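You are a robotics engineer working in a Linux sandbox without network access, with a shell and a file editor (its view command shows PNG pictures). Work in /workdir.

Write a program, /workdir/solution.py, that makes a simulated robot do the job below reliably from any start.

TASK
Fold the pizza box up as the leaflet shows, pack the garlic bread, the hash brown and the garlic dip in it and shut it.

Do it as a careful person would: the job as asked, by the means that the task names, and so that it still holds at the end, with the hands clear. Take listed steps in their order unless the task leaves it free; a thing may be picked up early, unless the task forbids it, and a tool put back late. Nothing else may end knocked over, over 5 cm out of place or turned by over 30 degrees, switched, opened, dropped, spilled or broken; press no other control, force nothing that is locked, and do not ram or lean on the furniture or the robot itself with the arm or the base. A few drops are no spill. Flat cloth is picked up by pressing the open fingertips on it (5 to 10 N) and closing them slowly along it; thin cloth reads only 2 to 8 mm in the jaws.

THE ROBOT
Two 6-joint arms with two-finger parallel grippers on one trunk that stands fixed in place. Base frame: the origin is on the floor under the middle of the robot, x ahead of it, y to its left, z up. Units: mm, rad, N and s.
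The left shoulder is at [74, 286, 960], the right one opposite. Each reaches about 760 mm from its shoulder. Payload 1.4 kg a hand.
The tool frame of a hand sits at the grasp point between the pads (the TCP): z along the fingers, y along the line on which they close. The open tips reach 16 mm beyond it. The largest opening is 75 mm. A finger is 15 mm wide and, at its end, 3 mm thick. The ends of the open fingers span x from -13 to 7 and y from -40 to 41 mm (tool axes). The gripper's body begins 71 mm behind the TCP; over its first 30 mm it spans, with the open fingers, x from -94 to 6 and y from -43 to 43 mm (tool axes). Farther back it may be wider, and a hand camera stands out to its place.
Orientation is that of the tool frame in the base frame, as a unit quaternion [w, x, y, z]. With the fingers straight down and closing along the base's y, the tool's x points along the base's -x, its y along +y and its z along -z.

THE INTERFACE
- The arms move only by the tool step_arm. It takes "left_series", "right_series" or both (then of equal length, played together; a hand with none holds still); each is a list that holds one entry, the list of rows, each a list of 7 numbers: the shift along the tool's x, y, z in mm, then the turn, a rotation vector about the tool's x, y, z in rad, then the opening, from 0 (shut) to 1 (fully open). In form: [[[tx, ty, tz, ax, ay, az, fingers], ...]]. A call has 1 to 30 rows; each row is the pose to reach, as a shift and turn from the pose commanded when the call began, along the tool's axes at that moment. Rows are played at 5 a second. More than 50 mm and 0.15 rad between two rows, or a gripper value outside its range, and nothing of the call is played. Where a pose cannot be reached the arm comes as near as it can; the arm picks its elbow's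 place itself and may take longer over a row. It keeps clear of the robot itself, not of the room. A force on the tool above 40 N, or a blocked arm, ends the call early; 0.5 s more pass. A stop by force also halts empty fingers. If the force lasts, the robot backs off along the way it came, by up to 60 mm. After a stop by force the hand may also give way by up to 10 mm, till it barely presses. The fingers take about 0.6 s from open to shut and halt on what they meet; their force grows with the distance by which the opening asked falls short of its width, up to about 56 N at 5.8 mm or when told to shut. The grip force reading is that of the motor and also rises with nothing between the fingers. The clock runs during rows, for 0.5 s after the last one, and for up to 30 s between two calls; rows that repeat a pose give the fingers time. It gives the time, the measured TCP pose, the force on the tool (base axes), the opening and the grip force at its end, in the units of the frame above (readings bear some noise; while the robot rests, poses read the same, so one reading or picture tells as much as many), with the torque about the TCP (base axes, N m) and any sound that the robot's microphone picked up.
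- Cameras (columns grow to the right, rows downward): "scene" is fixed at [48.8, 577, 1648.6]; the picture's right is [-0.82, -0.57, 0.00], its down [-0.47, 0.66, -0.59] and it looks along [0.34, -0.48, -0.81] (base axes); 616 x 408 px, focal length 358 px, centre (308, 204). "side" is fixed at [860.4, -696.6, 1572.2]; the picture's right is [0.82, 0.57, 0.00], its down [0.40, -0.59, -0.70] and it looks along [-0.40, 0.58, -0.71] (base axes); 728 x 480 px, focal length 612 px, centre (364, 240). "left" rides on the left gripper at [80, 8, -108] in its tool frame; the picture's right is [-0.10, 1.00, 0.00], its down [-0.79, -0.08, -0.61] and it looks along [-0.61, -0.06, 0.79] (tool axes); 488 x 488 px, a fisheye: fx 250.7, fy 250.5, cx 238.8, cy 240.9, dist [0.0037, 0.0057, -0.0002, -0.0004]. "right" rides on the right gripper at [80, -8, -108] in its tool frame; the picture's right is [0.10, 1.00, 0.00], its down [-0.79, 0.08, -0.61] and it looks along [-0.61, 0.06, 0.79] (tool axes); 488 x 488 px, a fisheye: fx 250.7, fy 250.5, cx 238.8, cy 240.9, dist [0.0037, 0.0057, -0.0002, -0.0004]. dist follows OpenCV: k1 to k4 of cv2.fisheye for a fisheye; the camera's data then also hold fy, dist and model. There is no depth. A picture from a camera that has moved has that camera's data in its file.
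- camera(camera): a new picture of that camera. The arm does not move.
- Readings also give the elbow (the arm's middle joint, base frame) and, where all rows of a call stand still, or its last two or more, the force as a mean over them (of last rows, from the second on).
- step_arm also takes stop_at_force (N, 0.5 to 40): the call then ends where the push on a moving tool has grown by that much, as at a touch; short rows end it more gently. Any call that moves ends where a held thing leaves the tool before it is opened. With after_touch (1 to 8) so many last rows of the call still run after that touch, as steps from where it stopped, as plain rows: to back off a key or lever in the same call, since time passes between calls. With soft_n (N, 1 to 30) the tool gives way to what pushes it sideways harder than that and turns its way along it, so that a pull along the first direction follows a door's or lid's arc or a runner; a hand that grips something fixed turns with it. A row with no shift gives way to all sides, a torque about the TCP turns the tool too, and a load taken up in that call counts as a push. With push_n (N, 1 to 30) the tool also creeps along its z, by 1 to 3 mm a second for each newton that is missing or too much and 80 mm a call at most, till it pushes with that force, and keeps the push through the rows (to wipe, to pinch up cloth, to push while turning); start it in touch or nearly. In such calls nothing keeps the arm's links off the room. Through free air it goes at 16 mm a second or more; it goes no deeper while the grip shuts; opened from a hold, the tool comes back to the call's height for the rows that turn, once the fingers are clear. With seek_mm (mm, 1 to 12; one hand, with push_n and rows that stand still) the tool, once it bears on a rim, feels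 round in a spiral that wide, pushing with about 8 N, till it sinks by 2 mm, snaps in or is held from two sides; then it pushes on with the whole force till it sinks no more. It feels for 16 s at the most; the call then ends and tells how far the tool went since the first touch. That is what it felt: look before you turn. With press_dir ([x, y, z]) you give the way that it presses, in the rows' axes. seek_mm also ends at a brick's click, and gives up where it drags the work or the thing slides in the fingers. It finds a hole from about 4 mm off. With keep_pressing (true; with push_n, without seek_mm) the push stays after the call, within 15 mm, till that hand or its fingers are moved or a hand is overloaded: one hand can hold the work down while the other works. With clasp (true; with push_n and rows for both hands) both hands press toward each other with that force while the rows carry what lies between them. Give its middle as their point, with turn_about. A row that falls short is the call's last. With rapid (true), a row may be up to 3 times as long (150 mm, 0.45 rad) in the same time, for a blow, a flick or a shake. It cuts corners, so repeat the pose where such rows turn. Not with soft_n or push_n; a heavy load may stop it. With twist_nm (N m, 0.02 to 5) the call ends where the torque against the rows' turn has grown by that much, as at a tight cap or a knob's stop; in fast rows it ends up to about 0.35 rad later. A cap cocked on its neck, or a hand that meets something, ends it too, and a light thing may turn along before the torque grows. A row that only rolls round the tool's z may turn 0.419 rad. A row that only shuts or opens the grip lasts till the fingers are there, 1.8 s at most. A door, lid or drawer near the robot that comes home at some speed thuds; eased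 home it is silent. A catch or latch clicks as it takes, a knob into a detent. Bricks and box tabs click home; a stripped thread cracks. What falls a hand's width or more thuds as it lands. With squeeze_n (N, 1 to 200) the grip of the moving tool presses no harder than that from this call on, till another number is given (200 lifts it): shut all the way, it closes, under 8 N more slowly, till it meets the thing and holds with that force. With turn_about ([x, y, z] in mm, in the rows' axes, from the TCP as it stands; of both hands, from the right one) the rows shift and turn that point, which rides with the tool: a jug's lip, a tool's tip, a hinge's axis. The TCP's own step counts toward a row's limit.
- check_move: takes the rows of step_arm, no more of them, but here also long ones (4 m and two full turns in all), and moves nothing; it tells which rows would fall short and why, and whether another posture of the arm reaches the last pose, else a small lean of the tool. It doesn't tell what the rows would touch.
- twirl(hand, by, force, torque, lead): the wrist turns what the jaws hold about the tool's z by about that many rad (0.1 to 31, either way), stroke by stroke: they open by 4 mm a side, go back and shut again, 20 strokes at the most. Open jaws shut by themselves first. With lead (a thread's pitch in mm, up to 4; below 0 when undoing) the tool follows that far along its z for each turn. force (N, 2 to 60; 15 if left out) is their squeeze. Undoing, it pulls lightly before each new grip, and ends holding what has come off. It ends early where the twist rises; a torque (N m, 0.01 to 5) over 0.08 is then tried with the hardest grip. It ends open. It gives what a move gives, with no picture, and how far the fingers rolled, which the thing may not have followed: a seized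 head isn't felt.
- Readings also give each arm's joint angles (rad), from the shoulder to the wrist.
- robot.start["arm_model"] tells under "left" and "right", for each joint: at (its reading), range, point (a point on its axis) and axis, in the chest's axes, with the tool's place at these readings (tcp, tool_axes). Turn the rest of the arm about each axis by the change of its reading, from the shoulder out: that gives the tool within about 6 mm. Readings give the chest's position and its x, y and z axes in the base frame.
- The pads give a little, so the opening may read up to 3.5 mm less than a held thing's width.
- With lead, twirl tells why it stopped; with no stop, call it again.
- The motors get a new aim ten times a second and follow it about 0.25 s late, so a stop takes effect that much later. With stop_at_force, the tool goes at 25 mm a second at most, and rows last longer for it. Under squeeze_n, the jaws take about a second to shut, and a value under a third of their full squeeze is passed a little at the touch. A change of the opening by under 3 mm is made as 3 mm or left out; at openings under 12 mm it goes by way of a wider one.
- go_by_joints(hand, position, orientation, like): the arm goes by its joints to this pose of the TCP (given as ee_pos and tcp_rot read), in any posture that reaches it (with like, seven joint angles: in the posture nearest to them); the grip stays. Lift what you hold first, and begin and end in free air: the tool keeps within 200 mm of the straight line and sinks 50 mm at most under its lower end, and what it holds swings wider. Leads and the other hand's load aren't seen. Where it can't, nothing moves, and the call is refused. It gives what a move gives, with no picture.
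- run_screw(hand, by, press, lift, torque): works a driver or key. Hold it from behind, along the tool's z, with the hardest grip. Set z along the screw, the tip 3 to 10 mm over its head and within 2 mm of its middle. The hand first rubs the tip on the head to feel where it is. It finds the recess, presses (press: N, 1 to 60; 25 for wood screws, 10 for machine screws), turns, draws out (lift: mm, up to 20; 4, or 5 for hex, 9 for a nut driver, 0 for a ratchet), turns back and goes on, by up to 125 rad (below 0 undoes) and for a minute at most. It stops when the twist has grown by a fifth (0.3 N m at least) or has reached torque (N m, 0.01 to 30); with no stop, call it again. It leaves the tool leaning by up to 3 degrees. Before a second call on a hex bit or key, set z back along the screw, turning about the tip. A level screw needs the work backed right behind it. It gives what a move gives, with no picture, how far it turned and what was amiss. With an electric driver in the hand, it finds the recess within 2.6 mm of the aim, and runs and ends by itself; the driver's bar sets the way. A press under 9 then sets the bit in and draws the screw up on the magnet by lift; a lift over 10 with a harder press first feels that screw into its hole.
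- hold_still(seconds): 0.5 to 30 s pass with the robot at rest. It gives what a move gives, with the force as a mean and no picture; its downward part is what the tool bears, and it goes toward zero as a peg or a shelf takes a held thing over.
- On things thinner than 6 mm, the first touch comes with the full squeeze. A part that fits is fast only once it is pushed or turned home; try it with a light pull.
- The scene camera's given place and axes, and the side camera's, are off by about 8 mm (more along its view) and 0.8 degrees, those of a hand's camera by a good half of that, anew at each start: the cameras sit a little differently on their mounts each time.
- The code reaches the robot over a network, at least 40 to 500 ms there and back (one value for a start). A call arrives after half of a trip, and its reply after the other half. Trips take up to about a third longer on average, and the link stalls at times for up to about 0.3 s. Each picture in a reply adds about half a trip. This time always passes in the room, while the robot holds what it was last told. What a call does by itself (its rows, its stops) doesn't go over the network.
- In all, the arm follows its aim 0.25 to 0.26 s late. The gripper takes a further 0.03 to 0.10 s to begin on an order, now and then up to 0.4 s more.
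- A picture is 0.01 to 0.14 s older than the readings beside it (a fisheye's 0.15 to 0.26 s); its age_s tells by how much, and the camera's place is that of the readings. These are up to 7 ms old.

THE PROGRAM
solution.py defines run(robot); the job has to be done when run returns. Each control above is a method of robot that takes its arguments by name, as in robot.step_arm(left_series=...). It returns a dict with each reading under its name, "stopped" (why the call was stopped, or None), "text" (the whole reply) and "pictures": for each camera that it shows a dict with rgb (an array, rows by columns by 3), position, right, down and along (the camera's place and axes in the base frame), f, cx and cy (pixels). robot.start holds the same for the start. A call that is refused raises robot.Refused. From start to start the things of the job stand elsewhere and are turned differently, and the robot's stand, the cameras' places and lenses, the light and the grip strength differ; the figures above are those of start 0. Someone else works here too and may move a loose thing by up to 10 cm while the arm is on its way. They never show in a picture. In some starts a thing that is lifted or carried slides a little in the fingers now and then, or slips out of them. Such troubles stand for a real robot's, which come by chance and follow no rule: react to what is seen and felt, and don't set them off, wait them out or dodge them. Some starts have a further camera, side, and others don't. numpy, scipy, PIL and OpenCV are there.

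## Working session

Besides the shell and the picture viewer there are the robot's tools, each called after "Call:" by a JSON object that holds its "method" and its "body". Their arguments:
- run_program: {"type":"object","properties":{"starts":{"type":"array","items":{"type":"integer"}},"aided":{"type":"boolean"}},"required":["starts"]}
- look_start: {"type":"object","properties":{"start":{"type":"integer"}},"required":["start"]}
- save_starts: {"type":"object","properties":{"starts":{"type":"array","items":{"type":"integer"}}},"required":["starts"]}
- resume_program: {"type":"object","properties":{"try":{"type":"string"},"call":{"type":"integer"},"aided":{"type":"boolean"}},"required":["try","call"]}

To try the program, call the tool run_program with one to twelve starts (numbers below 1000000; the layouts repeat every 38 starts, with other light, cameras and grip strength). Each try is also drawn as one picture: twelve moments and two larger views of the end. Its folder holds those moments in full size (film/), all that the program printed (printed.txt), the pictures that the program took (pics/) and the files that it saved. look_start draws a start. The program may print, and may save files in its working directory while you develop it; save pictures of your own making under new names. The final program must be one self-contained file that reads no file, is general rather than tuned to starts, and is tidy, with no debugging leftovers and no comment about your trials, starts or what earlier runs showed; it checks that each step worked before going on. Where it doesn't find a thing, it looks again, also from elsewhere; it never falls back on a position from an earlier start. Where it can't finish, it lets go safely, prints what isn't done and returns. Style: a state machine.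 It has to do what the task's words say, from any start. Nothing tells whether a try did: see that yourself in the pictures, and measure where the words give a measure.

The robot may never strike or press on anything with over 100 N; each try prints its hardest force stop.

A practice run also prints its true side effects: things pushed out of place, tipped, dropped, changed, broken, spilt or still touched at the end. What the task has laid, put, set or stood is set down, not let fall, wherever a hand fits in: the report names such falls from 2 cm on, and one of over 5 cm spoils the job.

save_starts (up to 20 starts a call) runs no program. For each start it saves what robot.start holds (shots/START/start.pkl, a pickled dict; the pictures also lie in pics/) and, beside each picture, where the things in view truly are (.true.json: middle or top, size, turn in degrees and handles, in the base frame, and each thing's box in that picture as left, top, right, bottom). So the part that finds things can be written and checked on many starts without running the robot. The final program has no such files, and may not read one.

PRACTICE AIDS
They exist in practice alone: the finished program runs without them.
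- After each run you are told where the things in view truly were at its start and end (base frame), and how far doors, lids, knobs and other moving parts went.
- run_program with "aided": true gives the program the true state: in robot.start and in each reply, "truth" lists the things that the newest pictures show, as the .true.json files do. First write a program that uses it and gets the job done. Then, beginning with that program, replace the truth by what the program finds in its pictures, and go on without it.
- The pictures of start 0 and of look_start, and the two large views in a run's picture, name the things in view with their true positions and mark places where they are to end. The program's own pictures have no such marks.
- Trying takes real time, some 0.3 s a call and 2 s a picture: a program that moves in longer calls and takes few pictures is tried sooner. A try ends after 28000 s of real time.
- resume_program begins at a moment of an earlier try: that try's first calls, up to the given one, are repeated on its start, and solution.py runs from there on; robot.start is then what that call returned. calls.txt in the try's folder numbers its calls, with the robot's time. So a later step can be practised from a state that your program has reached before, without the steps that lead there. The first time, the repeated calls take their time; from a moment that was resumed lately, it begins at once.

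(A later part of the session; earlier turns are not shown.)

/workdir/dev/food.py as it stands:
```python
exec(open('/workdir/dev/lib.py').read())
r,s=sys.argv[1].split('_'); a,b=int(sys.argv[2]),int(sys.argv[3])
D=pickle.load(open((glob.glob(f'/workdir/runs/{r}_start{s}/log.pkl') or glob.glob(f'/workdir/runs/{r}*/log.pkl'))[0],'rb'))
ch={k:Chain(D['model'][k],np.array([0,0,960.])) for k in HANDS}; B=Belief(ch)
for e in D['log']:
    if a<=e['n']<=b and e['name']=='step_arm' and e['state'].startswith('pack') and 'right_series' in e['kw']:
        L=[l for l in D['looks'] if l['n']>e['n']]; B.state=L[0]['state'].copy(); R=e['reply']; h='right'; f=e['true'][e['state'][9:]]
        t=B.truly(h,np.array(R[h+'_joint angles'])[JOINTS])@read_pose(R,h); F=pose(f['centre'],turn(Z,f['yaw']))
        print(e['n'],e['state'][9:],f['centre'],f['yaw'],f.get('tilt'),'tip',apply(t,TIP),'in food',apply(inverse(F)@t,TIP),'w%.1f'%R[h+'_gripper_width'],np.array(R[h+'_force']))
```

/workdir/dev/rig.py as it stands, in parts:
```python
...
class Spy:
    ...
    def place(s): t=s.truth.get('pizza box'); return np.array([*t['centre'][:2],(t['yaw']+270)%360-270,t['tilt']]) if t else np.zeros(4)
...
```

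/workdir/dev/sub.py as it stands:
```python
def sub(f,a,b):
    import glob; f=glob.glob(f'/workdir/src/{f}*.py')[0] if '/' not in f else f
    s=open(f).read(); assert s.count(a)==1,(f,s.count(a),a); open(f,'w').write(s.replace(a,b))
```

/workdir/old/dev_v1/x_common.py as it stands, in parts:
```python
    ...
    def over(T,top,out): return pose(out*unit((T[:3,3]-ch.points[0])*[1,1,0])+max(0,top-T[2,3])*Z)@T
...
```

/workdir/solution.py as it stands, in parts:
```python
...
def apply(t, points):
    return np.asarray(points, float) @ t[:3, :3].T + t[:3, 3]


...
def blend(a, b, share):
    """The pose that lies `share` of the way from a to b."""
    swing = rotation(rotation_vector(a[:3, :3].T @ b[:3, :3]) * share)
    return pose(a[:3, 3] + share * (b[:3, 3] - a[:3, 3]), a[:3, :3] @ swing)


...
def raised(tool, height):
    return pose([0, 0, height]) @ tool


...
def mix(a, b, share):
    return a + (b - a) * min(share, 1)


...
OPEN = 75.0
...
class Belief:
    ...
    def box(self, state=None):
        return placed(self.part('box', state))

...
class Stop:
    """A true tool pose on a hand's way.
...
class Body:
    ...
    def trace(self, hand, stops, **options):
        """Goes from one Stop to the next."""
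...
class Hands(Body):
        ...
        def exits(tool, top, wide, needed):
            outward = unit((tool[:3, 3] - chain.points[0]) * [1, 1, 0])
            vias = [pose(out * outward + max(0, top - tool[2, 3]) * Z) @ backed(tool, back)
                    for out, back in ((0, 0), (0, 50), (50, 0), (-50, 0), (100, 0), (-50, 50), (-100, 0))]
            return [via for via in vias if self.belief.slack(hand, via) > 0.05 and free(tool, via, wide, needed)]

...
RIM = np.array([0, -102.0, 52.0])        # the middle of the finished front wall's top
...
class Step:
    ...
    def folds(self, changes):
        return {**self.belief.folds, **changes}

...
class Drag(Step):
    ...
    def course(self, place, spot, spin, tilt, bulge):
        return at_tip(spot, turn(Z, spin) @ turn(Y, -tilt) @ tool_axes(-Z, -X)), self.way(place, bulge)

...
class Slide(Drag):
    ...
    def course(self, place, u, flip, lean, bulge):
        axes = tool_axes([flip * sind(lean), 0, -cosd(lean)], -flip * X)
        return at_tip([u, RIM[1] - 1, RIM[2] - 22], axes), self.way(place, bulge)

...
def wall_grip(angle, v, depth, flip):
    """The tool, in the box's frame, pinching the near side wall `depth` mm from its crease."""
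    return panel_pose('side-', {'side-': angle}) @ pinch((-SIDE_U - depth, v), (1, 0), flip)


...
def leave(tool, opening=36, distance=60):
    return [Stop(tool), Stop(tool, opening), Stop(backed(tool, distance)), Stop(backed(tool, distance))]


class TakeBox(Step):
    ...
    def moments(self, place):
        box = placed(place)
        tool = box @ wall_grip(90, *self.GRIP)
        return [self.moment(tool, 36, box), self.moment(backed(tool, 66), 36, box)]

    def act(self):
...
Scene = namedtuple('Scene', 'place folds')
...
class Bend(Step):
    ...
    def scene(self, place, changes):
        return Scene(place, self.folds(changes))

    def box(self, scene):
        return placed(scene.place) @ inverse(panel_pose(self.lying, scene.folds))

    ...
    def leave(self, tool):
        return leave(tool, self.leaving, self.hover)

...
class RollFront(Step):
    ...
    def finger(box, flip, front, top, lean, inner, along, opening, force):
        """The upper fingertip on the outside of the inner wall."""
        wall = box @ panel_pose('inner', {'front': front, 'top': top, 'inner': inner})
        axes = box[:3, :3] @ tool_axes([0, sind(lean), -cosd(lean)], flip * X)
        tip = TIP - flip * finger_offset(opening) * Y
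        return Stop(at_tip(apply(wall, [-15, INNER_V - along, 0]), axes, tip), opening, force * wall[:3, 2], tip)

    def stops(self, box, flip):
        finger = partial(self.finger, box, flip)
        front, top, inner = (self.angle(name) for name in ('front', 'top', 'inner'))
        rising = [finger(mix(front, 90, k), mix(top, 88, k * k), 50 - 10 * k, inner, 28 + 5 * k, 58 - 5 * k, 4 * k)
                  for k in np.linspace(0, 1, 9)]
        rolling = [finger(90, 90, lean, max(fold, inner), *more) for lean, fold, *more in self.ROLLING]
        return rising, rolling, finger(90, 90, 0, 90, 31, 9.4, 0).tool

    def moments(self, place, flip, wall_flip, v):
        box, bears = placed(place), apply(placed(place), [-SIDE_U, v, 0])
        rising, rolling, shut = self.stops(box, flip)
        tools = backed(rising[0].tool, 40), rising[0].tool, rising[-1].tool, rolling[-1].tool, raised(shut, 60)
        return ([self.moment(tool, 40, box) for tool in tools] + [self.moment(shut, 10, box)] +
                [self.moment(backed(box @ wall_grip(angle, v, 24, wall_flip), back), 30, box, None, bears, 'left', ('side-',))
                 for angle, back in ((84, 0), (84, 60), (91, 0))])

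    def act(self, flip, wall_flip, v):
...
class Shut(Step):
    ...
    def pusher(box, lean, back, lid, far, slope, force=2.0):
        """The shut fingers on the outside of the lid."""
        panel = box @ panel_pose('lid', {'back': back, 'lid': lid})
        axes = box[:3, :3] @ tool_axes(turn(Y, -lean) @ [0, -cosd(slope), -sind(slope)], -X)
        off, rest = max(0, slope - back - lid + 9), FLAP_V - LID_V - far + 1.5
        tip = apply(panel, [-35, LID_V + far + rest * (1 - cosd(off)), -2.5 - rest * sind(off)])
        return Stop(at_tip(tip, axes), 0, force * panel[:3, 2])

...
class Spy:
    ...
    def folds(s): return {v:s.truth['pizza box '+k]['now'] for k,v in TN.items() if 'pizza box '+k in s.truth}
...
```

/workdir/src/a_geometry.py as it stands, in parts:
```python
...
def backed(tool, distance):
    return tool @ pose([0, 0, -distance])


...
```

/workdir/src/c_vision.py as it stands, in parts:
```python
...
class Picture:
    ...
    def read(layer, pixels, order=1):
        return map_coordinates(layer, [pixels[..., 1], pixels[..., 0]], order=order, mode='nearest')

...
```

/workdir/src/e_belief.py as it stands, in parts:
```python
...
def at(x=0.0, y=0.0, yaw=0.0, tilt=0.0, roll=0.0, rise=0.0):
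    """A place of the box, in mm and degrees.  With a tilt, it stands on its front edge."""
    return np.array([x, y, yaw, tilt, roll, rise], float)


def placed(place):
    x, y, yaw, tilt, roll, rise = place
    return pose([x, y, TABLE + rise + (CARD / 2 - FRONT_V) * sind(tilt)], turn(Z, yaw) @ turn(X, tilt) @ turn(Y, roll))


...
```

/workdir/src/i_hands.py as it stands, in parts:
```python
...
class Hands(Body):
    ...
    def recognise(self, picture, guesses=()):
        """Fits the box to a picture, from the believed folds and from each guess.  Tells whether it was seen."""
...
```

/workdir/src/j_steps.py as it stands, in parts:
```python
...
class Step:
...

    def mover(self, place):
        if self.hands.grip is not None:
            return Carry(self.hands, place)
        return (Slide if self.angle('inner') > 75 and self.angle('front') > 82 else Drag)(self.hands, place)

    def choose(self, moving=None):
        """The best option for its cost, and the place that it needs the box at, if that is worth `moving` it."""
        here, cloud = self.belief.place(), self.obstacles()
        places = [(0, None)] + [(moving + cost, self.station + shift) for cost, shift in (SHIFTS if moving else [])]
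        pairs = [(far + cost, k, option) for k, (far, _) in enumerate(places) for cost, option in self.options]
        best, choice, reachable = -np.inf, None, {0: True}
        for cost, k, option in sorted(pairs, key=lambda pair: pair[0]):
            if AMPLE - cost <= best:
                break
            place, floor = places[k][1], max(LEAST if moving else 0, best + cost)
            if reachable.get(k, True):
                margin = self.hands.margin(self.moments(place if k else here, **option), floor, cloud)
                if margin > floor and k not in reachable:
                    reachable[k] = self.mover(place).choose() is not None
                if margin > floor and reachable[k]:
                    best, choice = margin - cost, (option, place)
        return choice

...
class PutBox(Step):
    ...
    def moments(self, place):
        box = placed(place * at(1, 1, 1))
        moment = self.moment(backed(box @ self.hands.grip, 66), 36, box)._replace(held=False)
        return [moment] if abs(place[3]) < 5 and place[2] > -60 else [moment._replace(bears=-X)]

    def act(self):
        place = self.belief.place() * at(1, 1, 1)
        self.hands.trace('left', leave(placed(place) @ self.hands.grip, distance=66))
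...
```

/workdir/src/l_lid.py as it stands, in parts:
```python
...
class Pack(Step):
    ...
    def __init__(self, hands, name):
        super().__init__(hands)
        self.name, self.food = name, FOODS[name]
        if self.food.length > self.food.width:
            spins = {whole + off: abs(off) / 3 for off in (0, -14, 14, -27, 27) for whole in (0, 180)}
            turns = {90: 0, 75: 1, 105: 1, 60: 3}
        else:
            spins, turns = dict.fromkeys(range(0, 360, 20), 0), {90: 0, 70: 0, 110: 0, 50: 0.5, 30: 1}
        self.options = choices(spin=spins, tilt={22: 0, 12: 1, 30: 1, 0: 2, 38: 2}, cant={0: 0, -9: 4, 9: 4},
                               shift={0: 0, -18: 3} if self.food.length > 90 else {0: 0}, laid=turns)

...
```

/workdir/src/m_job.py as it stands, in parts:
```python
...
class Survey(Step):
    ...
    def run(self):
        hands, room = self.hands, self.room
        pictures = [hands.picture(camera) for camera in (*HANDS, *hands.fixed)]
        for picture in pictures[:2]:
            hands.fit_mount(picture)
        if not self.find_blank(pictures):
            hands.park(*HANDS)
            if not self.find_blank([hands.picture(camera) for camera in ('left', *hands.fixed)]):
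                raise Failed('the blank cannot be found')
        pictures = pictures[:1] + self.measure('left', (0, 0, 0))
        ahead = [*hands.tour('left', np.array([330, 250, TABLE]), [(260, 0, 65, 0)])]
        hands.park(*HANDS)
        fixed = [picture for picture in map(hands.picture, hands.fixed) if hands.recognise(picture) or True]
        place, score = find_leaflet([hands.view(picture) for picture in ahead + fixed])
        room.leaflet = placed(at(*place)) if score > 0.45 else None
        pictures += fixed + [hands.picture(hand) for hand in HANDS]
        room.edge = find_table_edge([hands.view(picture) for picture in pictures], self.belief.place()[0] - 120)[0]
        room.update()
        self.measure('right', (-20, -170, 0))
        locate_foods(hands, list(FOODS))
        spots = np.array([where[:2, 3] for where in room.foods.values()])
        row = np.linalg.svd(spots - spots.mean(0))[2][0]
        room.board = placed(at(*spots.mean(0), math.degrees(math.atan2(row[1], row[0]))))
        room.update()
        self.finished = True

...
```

```bash
cd /workdir && dev/lg 069_41 | cut -c1-170 | head -150
```

```text
== survey #1 @0 t=0
   ->  box 490 150 30 0
   room 305.0 [714. 240.   8.] [ 620.4 -237.1 -206.2] [-5.7 -5.7] [-6.3 -3. ] [-4.7 -3.7]
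== lift the near ear #1 @30 t=50
   plan LiftEar -1 0  m10
   width ear 64.4 [-2.3  1.6 18. ] off [ 0.4  3.6 -1.8]  box 490 149 30 0
   -> fe-=17 box 486 157 28 0
== start the near side #1 @37 t=72
   plan StartSide -1 64 (-60, 0) at [420. 450. -24.   0.] m9 7s
   plan StartSide -1 60 (-60, 0)  m10
   width side- 41.4 [ 0.4  0.7 -0.2] off [-1.6  0.6  0.8] fe-=16 box 412 450 -21 0
   width side- 41.4 [0.5 0.  4.1] off [ -4.9 -20.9  -1.3] s-=65 fe-=17 box 366 450 -21 10
   -> s-=36 fe-=14 box 413 450 -19 0
== lift the far ear #1 @48 t=113
   plan LiftEar 1 0 at [385. 330.   0.   0.] m10
   plan LiftEar 1 0  m10
   width ear 63.6 [ 0.9  0.2 17.8] off [-1.3 -4.  -1.9] s-=36 fe-=14 box 377 336 -1 0
   -> s-=36 fe-=14 fe+=18 box 375 341 -1 0
== start the far side #1 @58 t=140
   plan StartSide 1 64 (10, 0)  m10
   width side+ 41.4 [0.9 0.  1.5] off [ 0.1  0.7 -0.9] s-=36 fe-=14 fe+=18 box 375 341 -1 0
   width side+ 41.4 [-1.9 -1.5  7.7] off [ 1.8 -1.8 -0.8] s-=35 s+=63 fe-=14 fe+=12 box 381 343 -2 0
   -> s-=35 s+=34 fe-=14 fe+=14 box 356 342 -3 0
== fold the far side #1 @65 t=160
   plan FoldSide 1 44 153 (80, 30)  m9
   width side+ 2.2 [1.2 0.1 0.5] off [1.9 5.6 0.2] s-=35 s+=72 fe-=14 fe+=14 box 350 342 -3 4
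   width side+ 2.2 [-1.6  0.3  2.8] off [1.4 2.6 1.2] s-=35 s+=150 fe-=14 fe+=-37 be+=-37 box 424 370 -1 1
   -> s-=35 s+=89 fe-=14 fe+=-14 be+=-18 box 432 344 -3 0
== fold the near side #1 @74 t=196
   plan FoldSide 1 36 136 (-85, 0)  m10
   look @76 left ok 0.54 79 wide [ 5.4 -5.  -0.6]
   width side- 2.2 [0.8 0.8 0.7] off [ 0.3  6.  -0.3] s-=68 s+=89 fe-=14 fe+=-14 be+=-18 box 436 344 -3 2
   width side- 2.2 [0.5 0.1 0.5] off [ 0.3  4.9 -0.8] s-=134 s+=89 fe+=-14 be+=-18 box 357 339 -4 1
   -> s-=78 s+=89 fe-=10 fe+=-14 be+=-18 box 405 297 -7 0
== fold the far front ear #1 @83 t=226
   plan FoldEar 1 150  m10
   width front ear+ 2.2 [ 1.3 -0.4 -0.1] off [ 0.  -1.4  0.1] s-=78 s+=89 fe-=10 fe+=7 be+=-18 box 405 297 -7 0
   width front ear+ 2.2 [-0.1 -2.3  8.6] off [-0.9 -4.4  0.8] s-=78 s+=88 fe-=10 fe+=147 be+=-18 box 404 299 -8 0
   -> s-=78 s+=89 fe-=10 fe+=87 be+=-18 box 404 300 -8 0
== fold the near front ear #1 @90 t=255
   plan FoldEar 1 150 at [430. 255.  -4.   0.] m10
   plan FoldEar 1 150  m10
   width front ear- 1.9 [-0.2  0.1  0.3] off [ 0.  -0.8  0.2] s-=84 s+=89 fe-=10 fe+=87 be+=-18 box 421 262 -5 0
   width front ear- 2.2 [ 0.7 -0.7  7.5] off [-1.5 -3.1  1.4] s-=90 s+=89 fe-=149 fe+=87 be+=-18 box 421 260 -4 0
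   -> s-=78 s+=89 fe-=88 fe+=87 be+=-18 box 421 261 -4 0
== fold the far back ear #1 @101 t=288
   plan FoldEar -1 140  m10
   width back ear+ 1.9 [-0.6 -0.5 -0.4] off [-0.3 -0.3  0.9] s-=78 s+=89 fe-=88 fe+=87 be+=6 box 425 259 -2 0
   width back ear+ 2.2 [-0.4  1.1  7.3] off [-3.9  2.7  2.6] s-=78 s+=90 fe-=88 fe+=87 be+=137 box 425 259 -2 0
   -> s-=78 s+=90 fe-=88 fe+=87 be+=79 box 424 258 -2 0
== fold the near back ear #1 @108 t=309
   plan FoldEar -1 140  m10
   width back ear- 1.9 [ 0.8  0.  -0.7] off [-0.9 -1.1  0.1] s-=84 s+=90 fe-=88 fe+=87 be-=8 be+=79 box 424 257 -2 0
   width back ear- 2.2 [1.7 0.7 6.5] off [-3.3  4.8  1.7] s-=90 s+=90 fe-=88 fe+=87 be-=138 be+=79 box 424 261 -3 0
   -> s-=78 s+=90 fe-=88 fe+=87 be-=80 be+=79 box 424 260 -3 0
== raise the front wall #1 @115 t=331
   plan RaiseFront 1 1 -65 at [385. 245.  -8.   0.] m10
   plan RaiseFront 1 1 -65  m10
   width side wall 1.9 [-0.4  1.1 -0.6] off [-0.2  2.   0.6] s-=84 s+=90 fe-=88 fe+=87 be-=80 be+=79 box 382 252 -6 0
   width front 2.2 [0.2 0.3 0.8] off [-0.1  0.3  0.8] s-=79 s+=89 fe-=88 fe+=87 be-=80 be+=79 front=13 top=4 back=3 box 389 255 -6 16
   width front 2.2 [-0.5 -1.4  4.2] off [-0.7  3.6 -3. ] s-=78 s+=89 fe-=88 fe+=89 be-=80 be+=79 front=80 top=3 box 384 258 -6 0
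   -> s-=78 s+=89 fe-=88 fe+=87 be-=80 be+=79 front=42 box 383 258 -6 0
== crease the rim #1 @133 t=373
   plan CreaseRim 1 -45 (-25, -100, -6)  m10
   width top 2.2 [-0.1  0.9 -0.5] off [-0.3  0.6 -1.5] s-=78 s+=89 fe-=88 fe+=87 be-=80 be+=79 front=42 box 383 258 -6 0
   width top 2.2 [ 0.3  2.7 10.8] off [  0.5  18.4 -10.6] s-=78 s+=89 fe-=88 fe+=86 be-=79 be+=79 front=15 top=87 inner=8 box 365 178 -12 2
   -> s-=78 s+=89 fe-=88 fe+=86 be-=79 be+=79 front=26 top=48 box 359 160 -12 0
== roll the front wall over #1 @141 t=396
   plan RollFront -1 -1 55 at [422. 155. -14.   0.] m10
   plan RollFront -1 -1 55  m10
   width side wall 1.9 [0.1 0.3 1.1] off [-0.5 -2.2 -0.1] s-=84 s+=89 fe-=88 fe+=86 be-=79 be+=79 front=27 top=48 box 413 158 -13 0
   SOUND @159 heard: click, click
   width rolled front wall 9.2 [ 0.1  0.5 19.3] off [-4.3 -3.   4.6] s-=91 s+=89 fe-=90 fe+=90 be-=79 be+=79 front=90 top=84 inner=97 box 412 157 -14 0
   -> s-=91 s+=89 fe-=90 fe+=90 be-=79 be+=79 front=89 top=83 inner=96 box 412 157 -14 0
== press the tabs home #1 @162 t=447
   plan PressRim 1 8  m10
   -> s-=91 s+=90 fe-=90 fe+=90 be-=79 be+=79 front=89 top=95 inner=84 box 412 157 -14 0
== raise the back wall #1 @169 t=467
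   plan RaiseBack 88 50 25 (30, -215, 15)  m10
   width floor 8.9 [-0.1 -0.1  0.4] off [-0.2 -0.3  0.6] s-=91 s+=90 fe-=90 fe+=90 be-=79 be+=78 front=90 top=95 inner=86 box 412 158 -14 0
   width floor 8.9 [0.3 0.2 4.2] off [-3.1 -4.8  1.1] s-=89 s+=89 fe-=90 fe+=90 be-=89 be+=89 front=90 top=85 inner=96 back=84 lid=9 box 444 44 -1 89
   look @176 left ok 0.54 72 wide [ 2.5 -4.4 -0.5] top 92/85 inner 88/94
   -> s-=89 s+=89 fe-=90 fe+=90 be-=82 be+=82 front=89 top=85 inner=94 back=28 lid=9 box 419 156 -14 0
== take the box up #1 @176 t=489
   plan TakeBox  m10
   look @178 left ok 0.59 97 wide [ 3.  -3.  -0.8] top 91/85 inner 87/94
   width side wall 2.2 [0.1 1.7 1.5] off [ 0.8 -1.6  0.5] s-=89 s+=89 fe-=90 fe+=90 be-=83 be+=82 front=89 top=85 inner=94 back=27 lid=9 box 419 155 -14 0
   -> s-=89 s+=89 fe-=90 fe+=90 be-=83 be+=82 front=89 top=85 inner=94 back=27 lid=9 box 419 155 -14 0
== fold the first wing #1 @179 t=500
   plan FoldWing 157 10 at [ 400.  215. -213.   20.] m10
   plan Carry 430 0  m10
   plan FoldWing 157 10  m10
   look @183 right ok 0.75 90 [ 1.8 -2.6 -0.3] top 91/85 inner 87/94
   width wing- 1.9 [ 0.8 -0.4  0.3] off [-0.3 -0.6 -0.9] s-=89 s+=89 fe-=90 fe+=90 be-=83 be+=82 front=89 top=85 inner=94 back=27 lid=9 box 395 222 -212 20
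   width wing- 1.9 [ 1.1 -0.2 -0.1] off [1.7 2.6 0.9] s-=89 s+=89 fe-=90 fe+=90 be-=82 be+=82 front=89 top=85 inner=94 back=27 lid=8 flap=-13 w-=154 box 395 223 -212 19
   -> s-=89 s+=89 fe-=90 fe+=90 be-=83 be+=82 front=89 top=85 inner=94 back=28 lid=8 w-=92 box 394 222 -212 20
== fold the second wing #1 @188 t=535
   plan FoldWing 157 10 at [ 415.  215. -197.   20.] m10
   plan Carry 330 0  m10
   plan FoldWing 157 10  m10
   width wing+ 1.9 [-0.2 -0.1  0.2] off [ 0.   1.6 -0.1] s-=89 s+=89 fe-=90 fe+=90 be-=83 be+=82 front=89 top=85 inner=94 back=27 lid=8 w-=92 box 411 224 -197 19
   width wing+ 1.9 [ 0.3  0.7 -0.4] off [-2.7 -0.3  0.5] s-=89 s+=89 fe-=90 fe+=90 be-=83 be+=82 front=89 top=85 inner=94 back=26 lid=10 flap=-9 w-=92 w+=154 box 412 225 
   -> s-=89 s+=89 fe-=90 fe+=90 be-=83 be+=82 front=89 top=85 inner=94 back=26 lid=10 w-=92 w+=92 box 411 224 -197 19
== put the box down #1 @197 t=572
   plan PutBox at [365. 145. -15.   0.] m10
   plan Carry 430 0  m10
   plan PutBox  m10
   look @202 left ok 0.55 87 wide [ 2.6 -3.5 -1.1] top 91/85 inner 88/94 lid 4/10
   -> s-=89 s+=89 fe-=90 fe+=90 be-=83 be+=82 front=89 top=85 inner=94 back=26 lid=10 w-=92 w+=92 box 364 146 -15 0
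== fold the flap #1 @202 t=587
   plan FoldFlap 50 0 -1 20 0 at [365. 115. -15.   0.] m10
   plan Slide 0 1 0 0  m10
   look @204 left ok 0.56 87 wide [ 1.9 -5.2 -0.6] top 91/85 inner 87/94
   width front wall 9.2 [-0.5 -0.7  1.6] off [-0.7  0.3  0.3] s-=89 s+=89 fe-=90 fe+=90 be-=83 be+=82 front=90 top=85 inner=96 back=26 lid=9 w-=92 w+=92 box 363 146 -15 0
   look @207 left ok 0.60 94 [ 1.3 -6.4 -0.3] top 91/84 inner 87/96
   plan FoldFlap 50 0 -1 20 0  m10
   look @209 left ok 0.51 84 wide [ 4.1 -6.5 -0.2] top 91/84 inner 87/96
   width flap 1.9 [0.8 0.2 0.5] off [ 0.3 -1.   0.7] s-=89 s+=89 fe-=90 fe+=90 be-=82 be+=82 front=89 top=84 inner=96 back=25 lid=10 flap=18 w-=92 w+=92 box 363 118 -15 0
   width flap 1.9 [0.4 0.4 1.7] off [-0.4 -0.2  0.8] s-=89 s+=89 fe-=90 fe+=90 be-=82 be+=81 front=89 top=84 inner=96 back=24 lid=12 flap=130 w-=92 w+=92 box 366 119 -15 
   -> s-=89 s+=89 fe-=90 fe+=90 be-=82 be+=81 front=89 top=84 inner=96 back=25 lid=10 flap=77 w-=92 w+=92 box 366 120 -15 0
== set the box ready #1 @214 t=623
   plan Align -1 24  m10
   -> s-=89 s+=89 fe-=90 fe+=90 be-=82 be+=81 front=89 top=84 inner=96 back=25 lid=10 flap=77 w-=92 w+=92 box 366 120 -15 0
== pack the garlic bread #1 @214 t=623
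   plan Pack -27 38 -9 0 90  m8
   width garlic bread 48.5 [3.9 0.7 1.1] off [-4.9 -3.7 -0.3] s-=89 s+=89 fe-=90 fe+=90 be-=82 be+=81 front=89 top=84 inner=96 back=25 lid=10 flap=77 w-=92 w+=92 box 366 
   FAIL the right arm stopped: stopped in row 5 (right hand): the held thing left the tool; the commanded pose is now the measured one | s-=89 s+=89 fe-=90 fe+=90 be-=82 
   look @223 left ok 0.57 107 [ 1.8 -3.  -0.1] top 91/84 inner 88/96
   -> s-=89 s+=89 fe-=90 fe+=90 be-=82 be+=81 front=89 top=84 inner=96 back=25 lid=10 flap=77 w-=92 w+=92 box 366 120 -15 0
== pack the garlic bread #2 @223 t=645
   plan Pack 0 38 -9 -18 90  m10
   width garlic bread 43.3 [-4.4 -0.3  0.1] off [1.8 1.9 1. ] s-=89 s+=89 fe-=90 fe+=90 be-=82 be+=81 front=89 top=84 inner=96 back=25 lid=10 flap=77 w-=92 w+=92 box 366 
   width garlic bread 40.0 [ 1.3  2.3 -0.5] off [ 3.3 -0.1  0.9] s-=89 s+=89 fe-=90 fe+=90 be-=82 be+=81 front=89 top=84 inner=96 back=25 lid=10 flap=77 w-=92 w+=92 box 3
   look @231 right ok 0.62 89 [ 3.2 -5.5 -0.1] top 92/84 inner 87/96
   -> s-=89 s+=89 fe-=90 fe+=90 be-=82 be+=82 front=89 top=84 inner=96 back=25 lid=10 flap=77 w-=92 w+=92 box 366 120 -15 0
== pack the hash brown #1 @233 t=667
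   plan Pack 0 30 0 0 90  m8
   width hash brown 48.1 [-1.3  0.2  1.5] off [ 1.3  1.1 -1.1] s-=89 s+=89 fe-=90 fe+=90 be-=82 be+=82 front=89 top=84 inner=96 back=25 lid=10 flap=76 w-=92 w+=92 box 366
   width hash brown 48.1 [-0.2  0.2 -0.8] off [3.8 0.5 1.4] s-=89 s+=89 fe-=90 fe+=90 be-=82 be+=82 front=89 top=84 inner=96 back=25 lid=10 flap=76 w-=92 w+=92 box 366 12
   -> s-=89 s+=89 fe-=90 fe+=90 be-=82 be+=82 front=89 top=84 inner=96 back=25 lid=10 flap=76 w-=92 w+=92 box 366 120 -15 0
== pack the garlic dip #1 @240 t=683
   plan Pack 0 22 0 0 110  m10
   width garlic dip 51.8 [-1.1  0.8 -0.8] off [ 2.1 -0.6  0.6] s-=89 s+=89 fe-=90 fe+=90 be-=82 be+=82 front=89 top=84 inner=96 back=25 lid=10 flap=76 w-=92 w+=92 box 366
   width garlic dip 51.8 [-0.4 -0.5 -0.4] off [ 2.1 -1.3  1.6] s-=89 s+=89 fe-=90 fe+=90 be-=82 be+=82 front=89 top=84 inner=96 back=25 lid=10 flap=76 w-=92 w+=92 box 366
   -> s-=89 s+=89 fe-=90 fe+=90 be-=82 be+=82 front=89 top=84 inner=96 back=25 lid=10 flap=76 w-=92 w+=92 box 366 120 -15 0
== shut the lid #1 @247 t=698
   plan Shut -1 24  m10
   look @250 right ok 0.64 156 [ 2.2 -2.3 -0.2] top 93/84 inner 87/96
   width rim 14.4 [-1.1 -3.   2. ] off [ 0.1 -1.1  1.3] s-=89 s+=89 fe-=90 fe+=90 be-=82 be+=82 front=90 top=84 inner=96 back=25 lid=10 flap=76 w-=92 w+=92 box 367 123 -1
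   look @260 right ok 0.76 143 [ 1.6 -2.1 -0.4] be+ 89/82 top 93/84 inner 87/96 lid 87/94
```

```bash
cd /workdir; for r in 066_35 067_15 067_9 069_41 069_61; do echo $r; python3 dev/food.py $r 0 999 2>&1 | awk 'NR%1==0' | cut -c1-190 | grep -E "w(4|5)[0-9]\.[0-9]" | awk '{k=$2 $3; if(!(k in s)){print; s[k]=1}}'; done
```

```text
066_35
214 garlic bread [445.0, -229.0, 760.0] -170.0 0 tip [ 448.4 -233.9  758.4] in food [-2.5  5.4 -1.6] w44.2 [-1.1 -0.2 -0.5]
221 hash brown [444.0, -135.0, 759.0] -179.0 0 tip [ 446.9 -140.9  755.9] in food [-2.8  6.  -3.1] w46.8 [-0.1  0.6  0.3]
228 garlic dip [415.0, -55.0, 764.0] -162.0 0 tip [413.6 -58.4 755. ] in food [ 2.4  2.8 -9. ] w51.2 [-1.6 -0.4 -0.3]
067_15
210 garlic bread [358.0, -180.0, 760.0] 37.0 0 tip [ 360.6 -178.7  754.8] in food [ 2.9 -0.5 -5.2] w45.8 [-0.2 -0.5  0.1]
217 hash brown [398.0, -259.0, 759.0] 29.0 0 tip [ 399.2 -258.9  755.3] in food [ 1.  -0.5 -3.7] w46.8 [ 0.4 -0.5 -0.2]
224 garlic dip [462.0, -315.0, 764.0] 46.0 0 tip [ 466.4 -316.4  754.4] in food [ 2.  -4.1 -9.6] w51.1 [-0.2 -0.1  0.7]
067_9
232 garlic bread [418.0, -242.0, 760.0] 163.0 1 tip [ 430.8 -245.9  761.3] in food [-13.4   0.    1.3] w40.9 [ 1.1  1.5 -0.8]
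239 hash brown [459.0, -160.0, 759.0] 151.0 0 tip [ 474.7 -166.8  760.6] in food [-17.1  -1.6   1.6] w47.0 [-1.6 -0.6  0.9]
246 garlic dip [473.0, -75.0, 764.0] 171.0 0 tip [476.  -75.2 757.5] in food [-3.  -0.3 -6.5] w51.8 [0.  0.1 0. ]
069_41
218 garlic bread [702.0, -276.0, 761.0] -120.0 0 tip [ 705.9 -285.7  762.3] in food [6.5 8.2 1.3] w48.5 [3.9 0.7 1.1]
236 hash brown [628.0, -222.0, 759.0] -126.0 0 tip [ 629.3 -226.4  756.2] in food [ 2.8  3.7 -2.8] w48.1 [-1.3  0.2  1.5]
243 garlic dip [547.0, -199.0, 764.0] -106.0 0 tip [ 544.6 -208.5  754.5] in food [ 9.8  0.3 -9.5] w51.8 [-1.1  0.8 -0.8]
069_61
208 garlic bread [369.0, -448.0, 760.0] -178.0 0 tip [ 379.  -443.5  755.3] in food [-10.2  -4.1  -4.7] w43.4 [ 0.3 -0.7  1.5]
215 hash brown [382.0, -358.0, 759.0] 172.0 0 tip [ 390.1 -355.1  756.6] in food [-7.6 -4.  -2.4] w46.9 [0.4 0.1 0.8]
223 garlic dip [364.0, -274.0, 764.0] -170.0 0 tip [ 369.2 -270.7  755.4] in food [-5.7 -2.3 -8.6] w51.3 [-0.4  0.4  0.7]
```

View /workdir/start0/pics/000_scene.png

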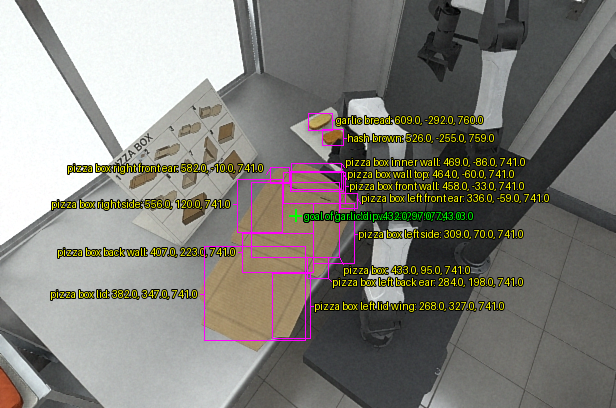

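```bash
cd /workdir && cat dev/sub.py && python3 - <<'P'
exec(open('dev/sub.py').read())
sub('m_', """        fixed = [picture for picture in map(hands.picture, hands.fixed) if hands.recognise(picture) or True]
""", """        fixed = [hands.picture(camera) for camera in hands.fixed]
        for picture in fixed:
            hands.recognise(picture)
""")
sub('j_', """        box = placed(place * at(1, 1, 1))
        moment = self.moment(backed(box @ self.hands.grip, 66), 36, box)._replace(held=False)
        return [moment] if abs(place[3]) < 5 and place[2] > -60 else [moment._replace(bears=-X)]
""", """        box = placed(place * at(1, 1, 1))
        return [self.moment(backed(box @ self.hands.grip, 66), 36, box)._replace(held=False)]

    def suits(self, place):
        return abs(place[3]) < 5 and place[2] > -60
""")
sub('j_', """    def mover(self, place):
""", """    def suits(self, place):
        \"\"\"Whether the step makes sense at all with the box at this place.\"\"\"
        return True

    def mover(self, place):
""")
sub('j_', """        best, choice, reachable = -np.inf, None, {0: True}
""", """        best, choice, reachable = -np.inf, None, {0: self.suits(here)}
""")
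sub('l_', "abs(off) / 3 for off", "abs(off) / 2 for off")
P
awk 'length>120{print FILENAME": "FNR": "$0}' src/*.py
```

```text
def sub(f,a,b):
    import glob; f=glob.glob(f'/workdir/src/{f}*.py')[0] if '/' not in f else f
    s=open(f).read(); assert s.count(a)==1,(f,s.count(a),a); open(f,'w').write(s.replace(a,b))
src/i_hands.py: 145:                     for out, into in itertools.product(exits(start, top, width, needed), exits(goal, top, opening, needed)):
src/j_steps.py: 190:         hands.trace(self.hand, [Stop(raised(box @ grip, 3), pace=20) for box in boxes[1:]] + [Stop(end)] + leave(end, 36, 66))
src/j_steps.py: 307:             yield Scene(mix(a.place, b.place, share), {name: mix(a.folds[name], b.folds[name], share) for name in a.folds})
src/j_steps.py: 313:     `course` gives the grip on the flat `panel`, and the scenes passed: the first, the farthest (last but one), the last.
src/j_steps.py: 356:         return moments + [self.moment(self.leave(self.tool(last, grip))[-1].tool, self.leaving, self.box(last), last.folds)]
src/k_tray.py: 81:         self.hands.trace(self.hand, [Stop(backed(entry, 15)), Stop(entry, rows=2), Stop(entry, 0)], squeeze_n=self.squeeze)
src/k_tray.py: 222:         hands.trace('right', [Stop(blend(entry, tool, 0.5), 45), Stop(tool, 22), Stop(tool, 12), Stop(tool, 0)], squeeze_n=200)
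src/k_tray.py: 251:                  self.scene(far, {'front': 14, 'top': self.TOP}), self.scene(far, {'front': (front + 14) / 2, 'top': 55})])
src/k_tray.py: 266:     TRAY = {'front': 89.5, 'top': 81.0, 'inner': 99.0, 'side-': 89.5, 'side+': 89.5, 'front ear-': 90.0, 'front ear+': 90.0}
src/k_tray.py: 292:                 [self.moment(backed(box @ wall_grip(angle, v, 24, wall_flip), back), 30, box, None, bears, 'left', ('side-',))
src/k_tray.py: 316:         trace([Stop(eased, rows=2), Stop(eased), Stop(eased, 24, rows=3), Stop(raised(shut, 25)), Stop(raised(shut, 60))])
src/k_tray.py: 336:         return [self.moment(raised(self.tool(box, **option), lift), OPEN, box, bears=apply(box, RIM)) for lift in (0, 60)]
src/l_lid.py: 78:     """The left hand pushes the lid over.  The right holds the rim at a slant, so that the flap slides in on its finger."""
src/l_lid.py: 109:         rising = [(mix(back, 88, k), mix(lid, max(lid, 16), k), 186 - 16 * k, 68 - 20 * k) for k in np.linspace(0, 1, 7)]
src/l_lid.py: 114:         moments = [self.moment(self.pusher(box, lean, *stage).tool, 0, box, self.folds({'back': stage[0], 'lid': stage[1]}))
src/l_lid.py: 152:         hands.trace('left', [Stop(raised(stops[-1].tool, 25), rows=2), Stop(raised(stops[-1].tool, 90))], gripping=False)
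src/l_lid.py: 244:         hands.trace('right', [Stop(raised(take, 56), pace=20), Stop(raised(put, 63), pace=30, swing=True), Stop(raised(put, 63))])
```

```bash
cd /workdir && python3 - <<'P'
exec(open('dev/sub.py').read())
sub('i_', """                    for out, into in itertools.product(exits(start, top, width, needed), exits(goal, top, opening, needed)):
""", """                    ends = exits(start, top, width, needed), exits(goal, top, opening, needed)
                    for out, into in itertools.product(*ends):
""")
sub('j_', """        hands.trace(self.hand, [Stop(raised(box @ grip, 3), pace=20) for box in boxes[1:]] + [Stop(end)] + leave(end, 36, 66))
""", """        slide = [Stop(raised(box @ grip, 3), pace=20) for box in boxes[1:]]
        hands.trace(self.hand, [*slide, Stop(end), *leave(end, 36, 66)])
""")
sub('j_', """            yield Scene(mix(a.place, b.place, share), {name: mix(a.folds[name], b.folds[name], share) for name in a.folds})
""", """            folds = {name: mix(a.folds[name], b.folds[name], share) for name in a.folds}
            yield Scene(mix(a.place, b.place, share), folds)
""")
sub('j_', """    `course` gives the grip on the flat `panel`, and the scenes passed: the first, the farthest (last but one), the last.
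""", """    `course` gives the grip on the flat `panel` and the scenes passed, of which the last but one is the farthest.
""")
sub('j_', """        return moments + [self.moment(self.leave(self.tool(last, grip))[-1].tool, self.leaving, self.box(last), last.folds)]
""", """        away = self.leave(self.tool(last, grip))[-1].tool
        return moments + [self.moment(away, self.leaving, self.box(last), last.folds)]
""")
sub('k_', """        self.hands.trace(self.hand, [Stop(backed(entry, 15)), Stop(entry, rows=2), Stop(entry, 0)], squeeze_n=self.squeeze)
""", """        self.hands.trace(self.hand, [Stop(backed(entry, 15)), Stop(entry, rows=2), Stop(entry, 0)],
                         squeeze_n=self.squeeze)
""")
sub('k_', """        hands.trace('right', [Stop(blend(entry, tool, 0.5), 45), Stop(tool, 22), Stop(tool, 12), Stop(tool, 0)], squeeze_n=200)
""", """        hands.trace('right', [Stop(blend(entry, tool, 0.5), 45), Stop(tool, 22), Stop(tool, 12), Stop(tool, 0)],
                    squeeze_n=200)
""")
sub('k_', """                 self.scene(far, {'front': 14, 'top': self.TOP}), self.scene(far, {'front': (front + 14) / 2, 'top': 55})])
""", """                 self.scene(far, {'front': 14, 'top': self.TOP}),
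                 self.scene(far, {'front': (front + 14) / 2, 'top': 55})])
""")
sub('k_', """    TRAY = {'front': 89.5, 'top': 81.0, 'inner': 99.0, 'side-': 89.5, 'side+': 89.5, 'front ear-': 90.0, 'front ear+': 90.0}
""", """    TRAY = {'front': 89.5, 'top': 81.0, 'inner': 99.0,
            'side-': 89.5, 'side+': 89.5, 'front ear-': 90.0, 'front ear+': 90.0}
""")
sub('k_', """        return ([self.moment(tool, 40, box) for tool in tools] + [self.moment(shut, 10, box)] +
                [self.moment(backed(box @ wall_grip(angle, v, 24, wall_flip), back), 30, box, None, bears, 'left', ('side-',))
                 for angle, back in ((84, 0), (84, 60), (91, 0))])
""", """        holds = [backed(box @ wall_grip(angle, v, 24, wall_flip), back) for angle, back in ((84, 0), (84, 60), (91, 0))]
        return ([self.moment(tool, 40, box) for tool in tools] + [self.moment(shut, 10, box)] +
                [self.moment(tool, 30, box, None, bears, 'left', ('side-',)) for tool in holds])
""")
sub('k_', """        trace([Stop(eased, rows=2), Stop(eased), Stop(eased, 24, rows=3), Stop(raised(shut, 25)), Stop(raised(shut, 60))])
""", """        trace([Stop(eased, rows=2), Stop(eased), Stop(eased, 24, rows=3),
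               Stop(raised(shut, 25)), Stop(raised(shut, 60))])
""")
sub('k_', """        box = placed(place)
        return [self.moment(raised(self.tool(box, **option), lift), OPEN, box, bears=apply(box, RIM)) for lift in (0, 60)]
""", """        box = placed(place)
        tool = self.tool(box, **option)
        return [self.moment(raised(tool, lift), OPEN, box, bears=apply(box, RIM)) for lift in (0, 60)]
""")
sub('l_', """    \"\"\"The left hand pushes the lid over.  The right holds the rim at a slant, so that the flap slides in on its finger.\"\"\"
""", """    \"\"\"The left hand pushes the lid over.  The right holds the rim at a slant, and the flap slides in on its finger.\"\"\"
""")
sub('l_', """        rising = [(mix(back, 88, k), mix(lid, max(lid, 16), k), 186 - 16 * k, 68 - 20 * k) for k in np.linspace(0, 1, 7)]
""", """        rising = [(mix(back, 88, k), mix(lid, max(lid, 16), k), 186 - 16 * k, 68 - 20 * k)
                  for k in np.linspace(0, 1, 7)]
""")
sub('l_', """        moments = [self.moment(self.pusher(box, lean, *stage).tool, 0, box, self.folds({'back': stage[0], 'lid': stage[1]}))
                   for stage in self.course()[::2] + [(90, 90, 106, 60)]]
""", """        moments = [self.moment(self.pusher(box, lean, back, lid, *more).tool, 0, box,
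                               self.folds({'back': back, 'lid': lid}))
                   for back, lid, *more in self.course()[::2] + [(90, 90, 106, 60)]]
""")
sub('l_', """        hands.trace('left', [Stop(raised(stops[-1].tool, 25), rows=2), Stop(raised(stops[-1].tool, 90))], gripping=False)
""", """        pressing = stops[-1].tool
        hands.trace('left', [Stop(raised(pressing, 25), rows=2), Stop(raised(pressing, 90))], gripping=False)
""")
sub('l_', """        hands.trace('right', [Stop(raised(take, 56), pace=20), Stop(raised(put, 63), pace=30, swing=True), Stop(raised(put, 63))])
""", """        hands.trace('right', [Stop(raised(take, 56), pace=20), Stop(raised(put, 63), pace=30, swing=True),
                              Stop(raised(put, 63))])
""")
P
awk 'length>120{print FILENAME": "FNR": "$0}' src/*.py; dev/mk final; python3 -m pyflakes solution.py; time python3 dev/dry.py 0 3 12 2>&1 | tail -5; dev/mk; nproc
```

```text
0 e260 t522 moves 5 cpu 7 OK
3 e310 t548 moves 8 cpu 10 pack garlic bread:m10/c22 OK
12 e260 t527 moves 5 cpu 7 OK
2
python3.13: No module named pyflakes

real	0m23.924s
user	0m23.827s
sys	0m0.088s
```

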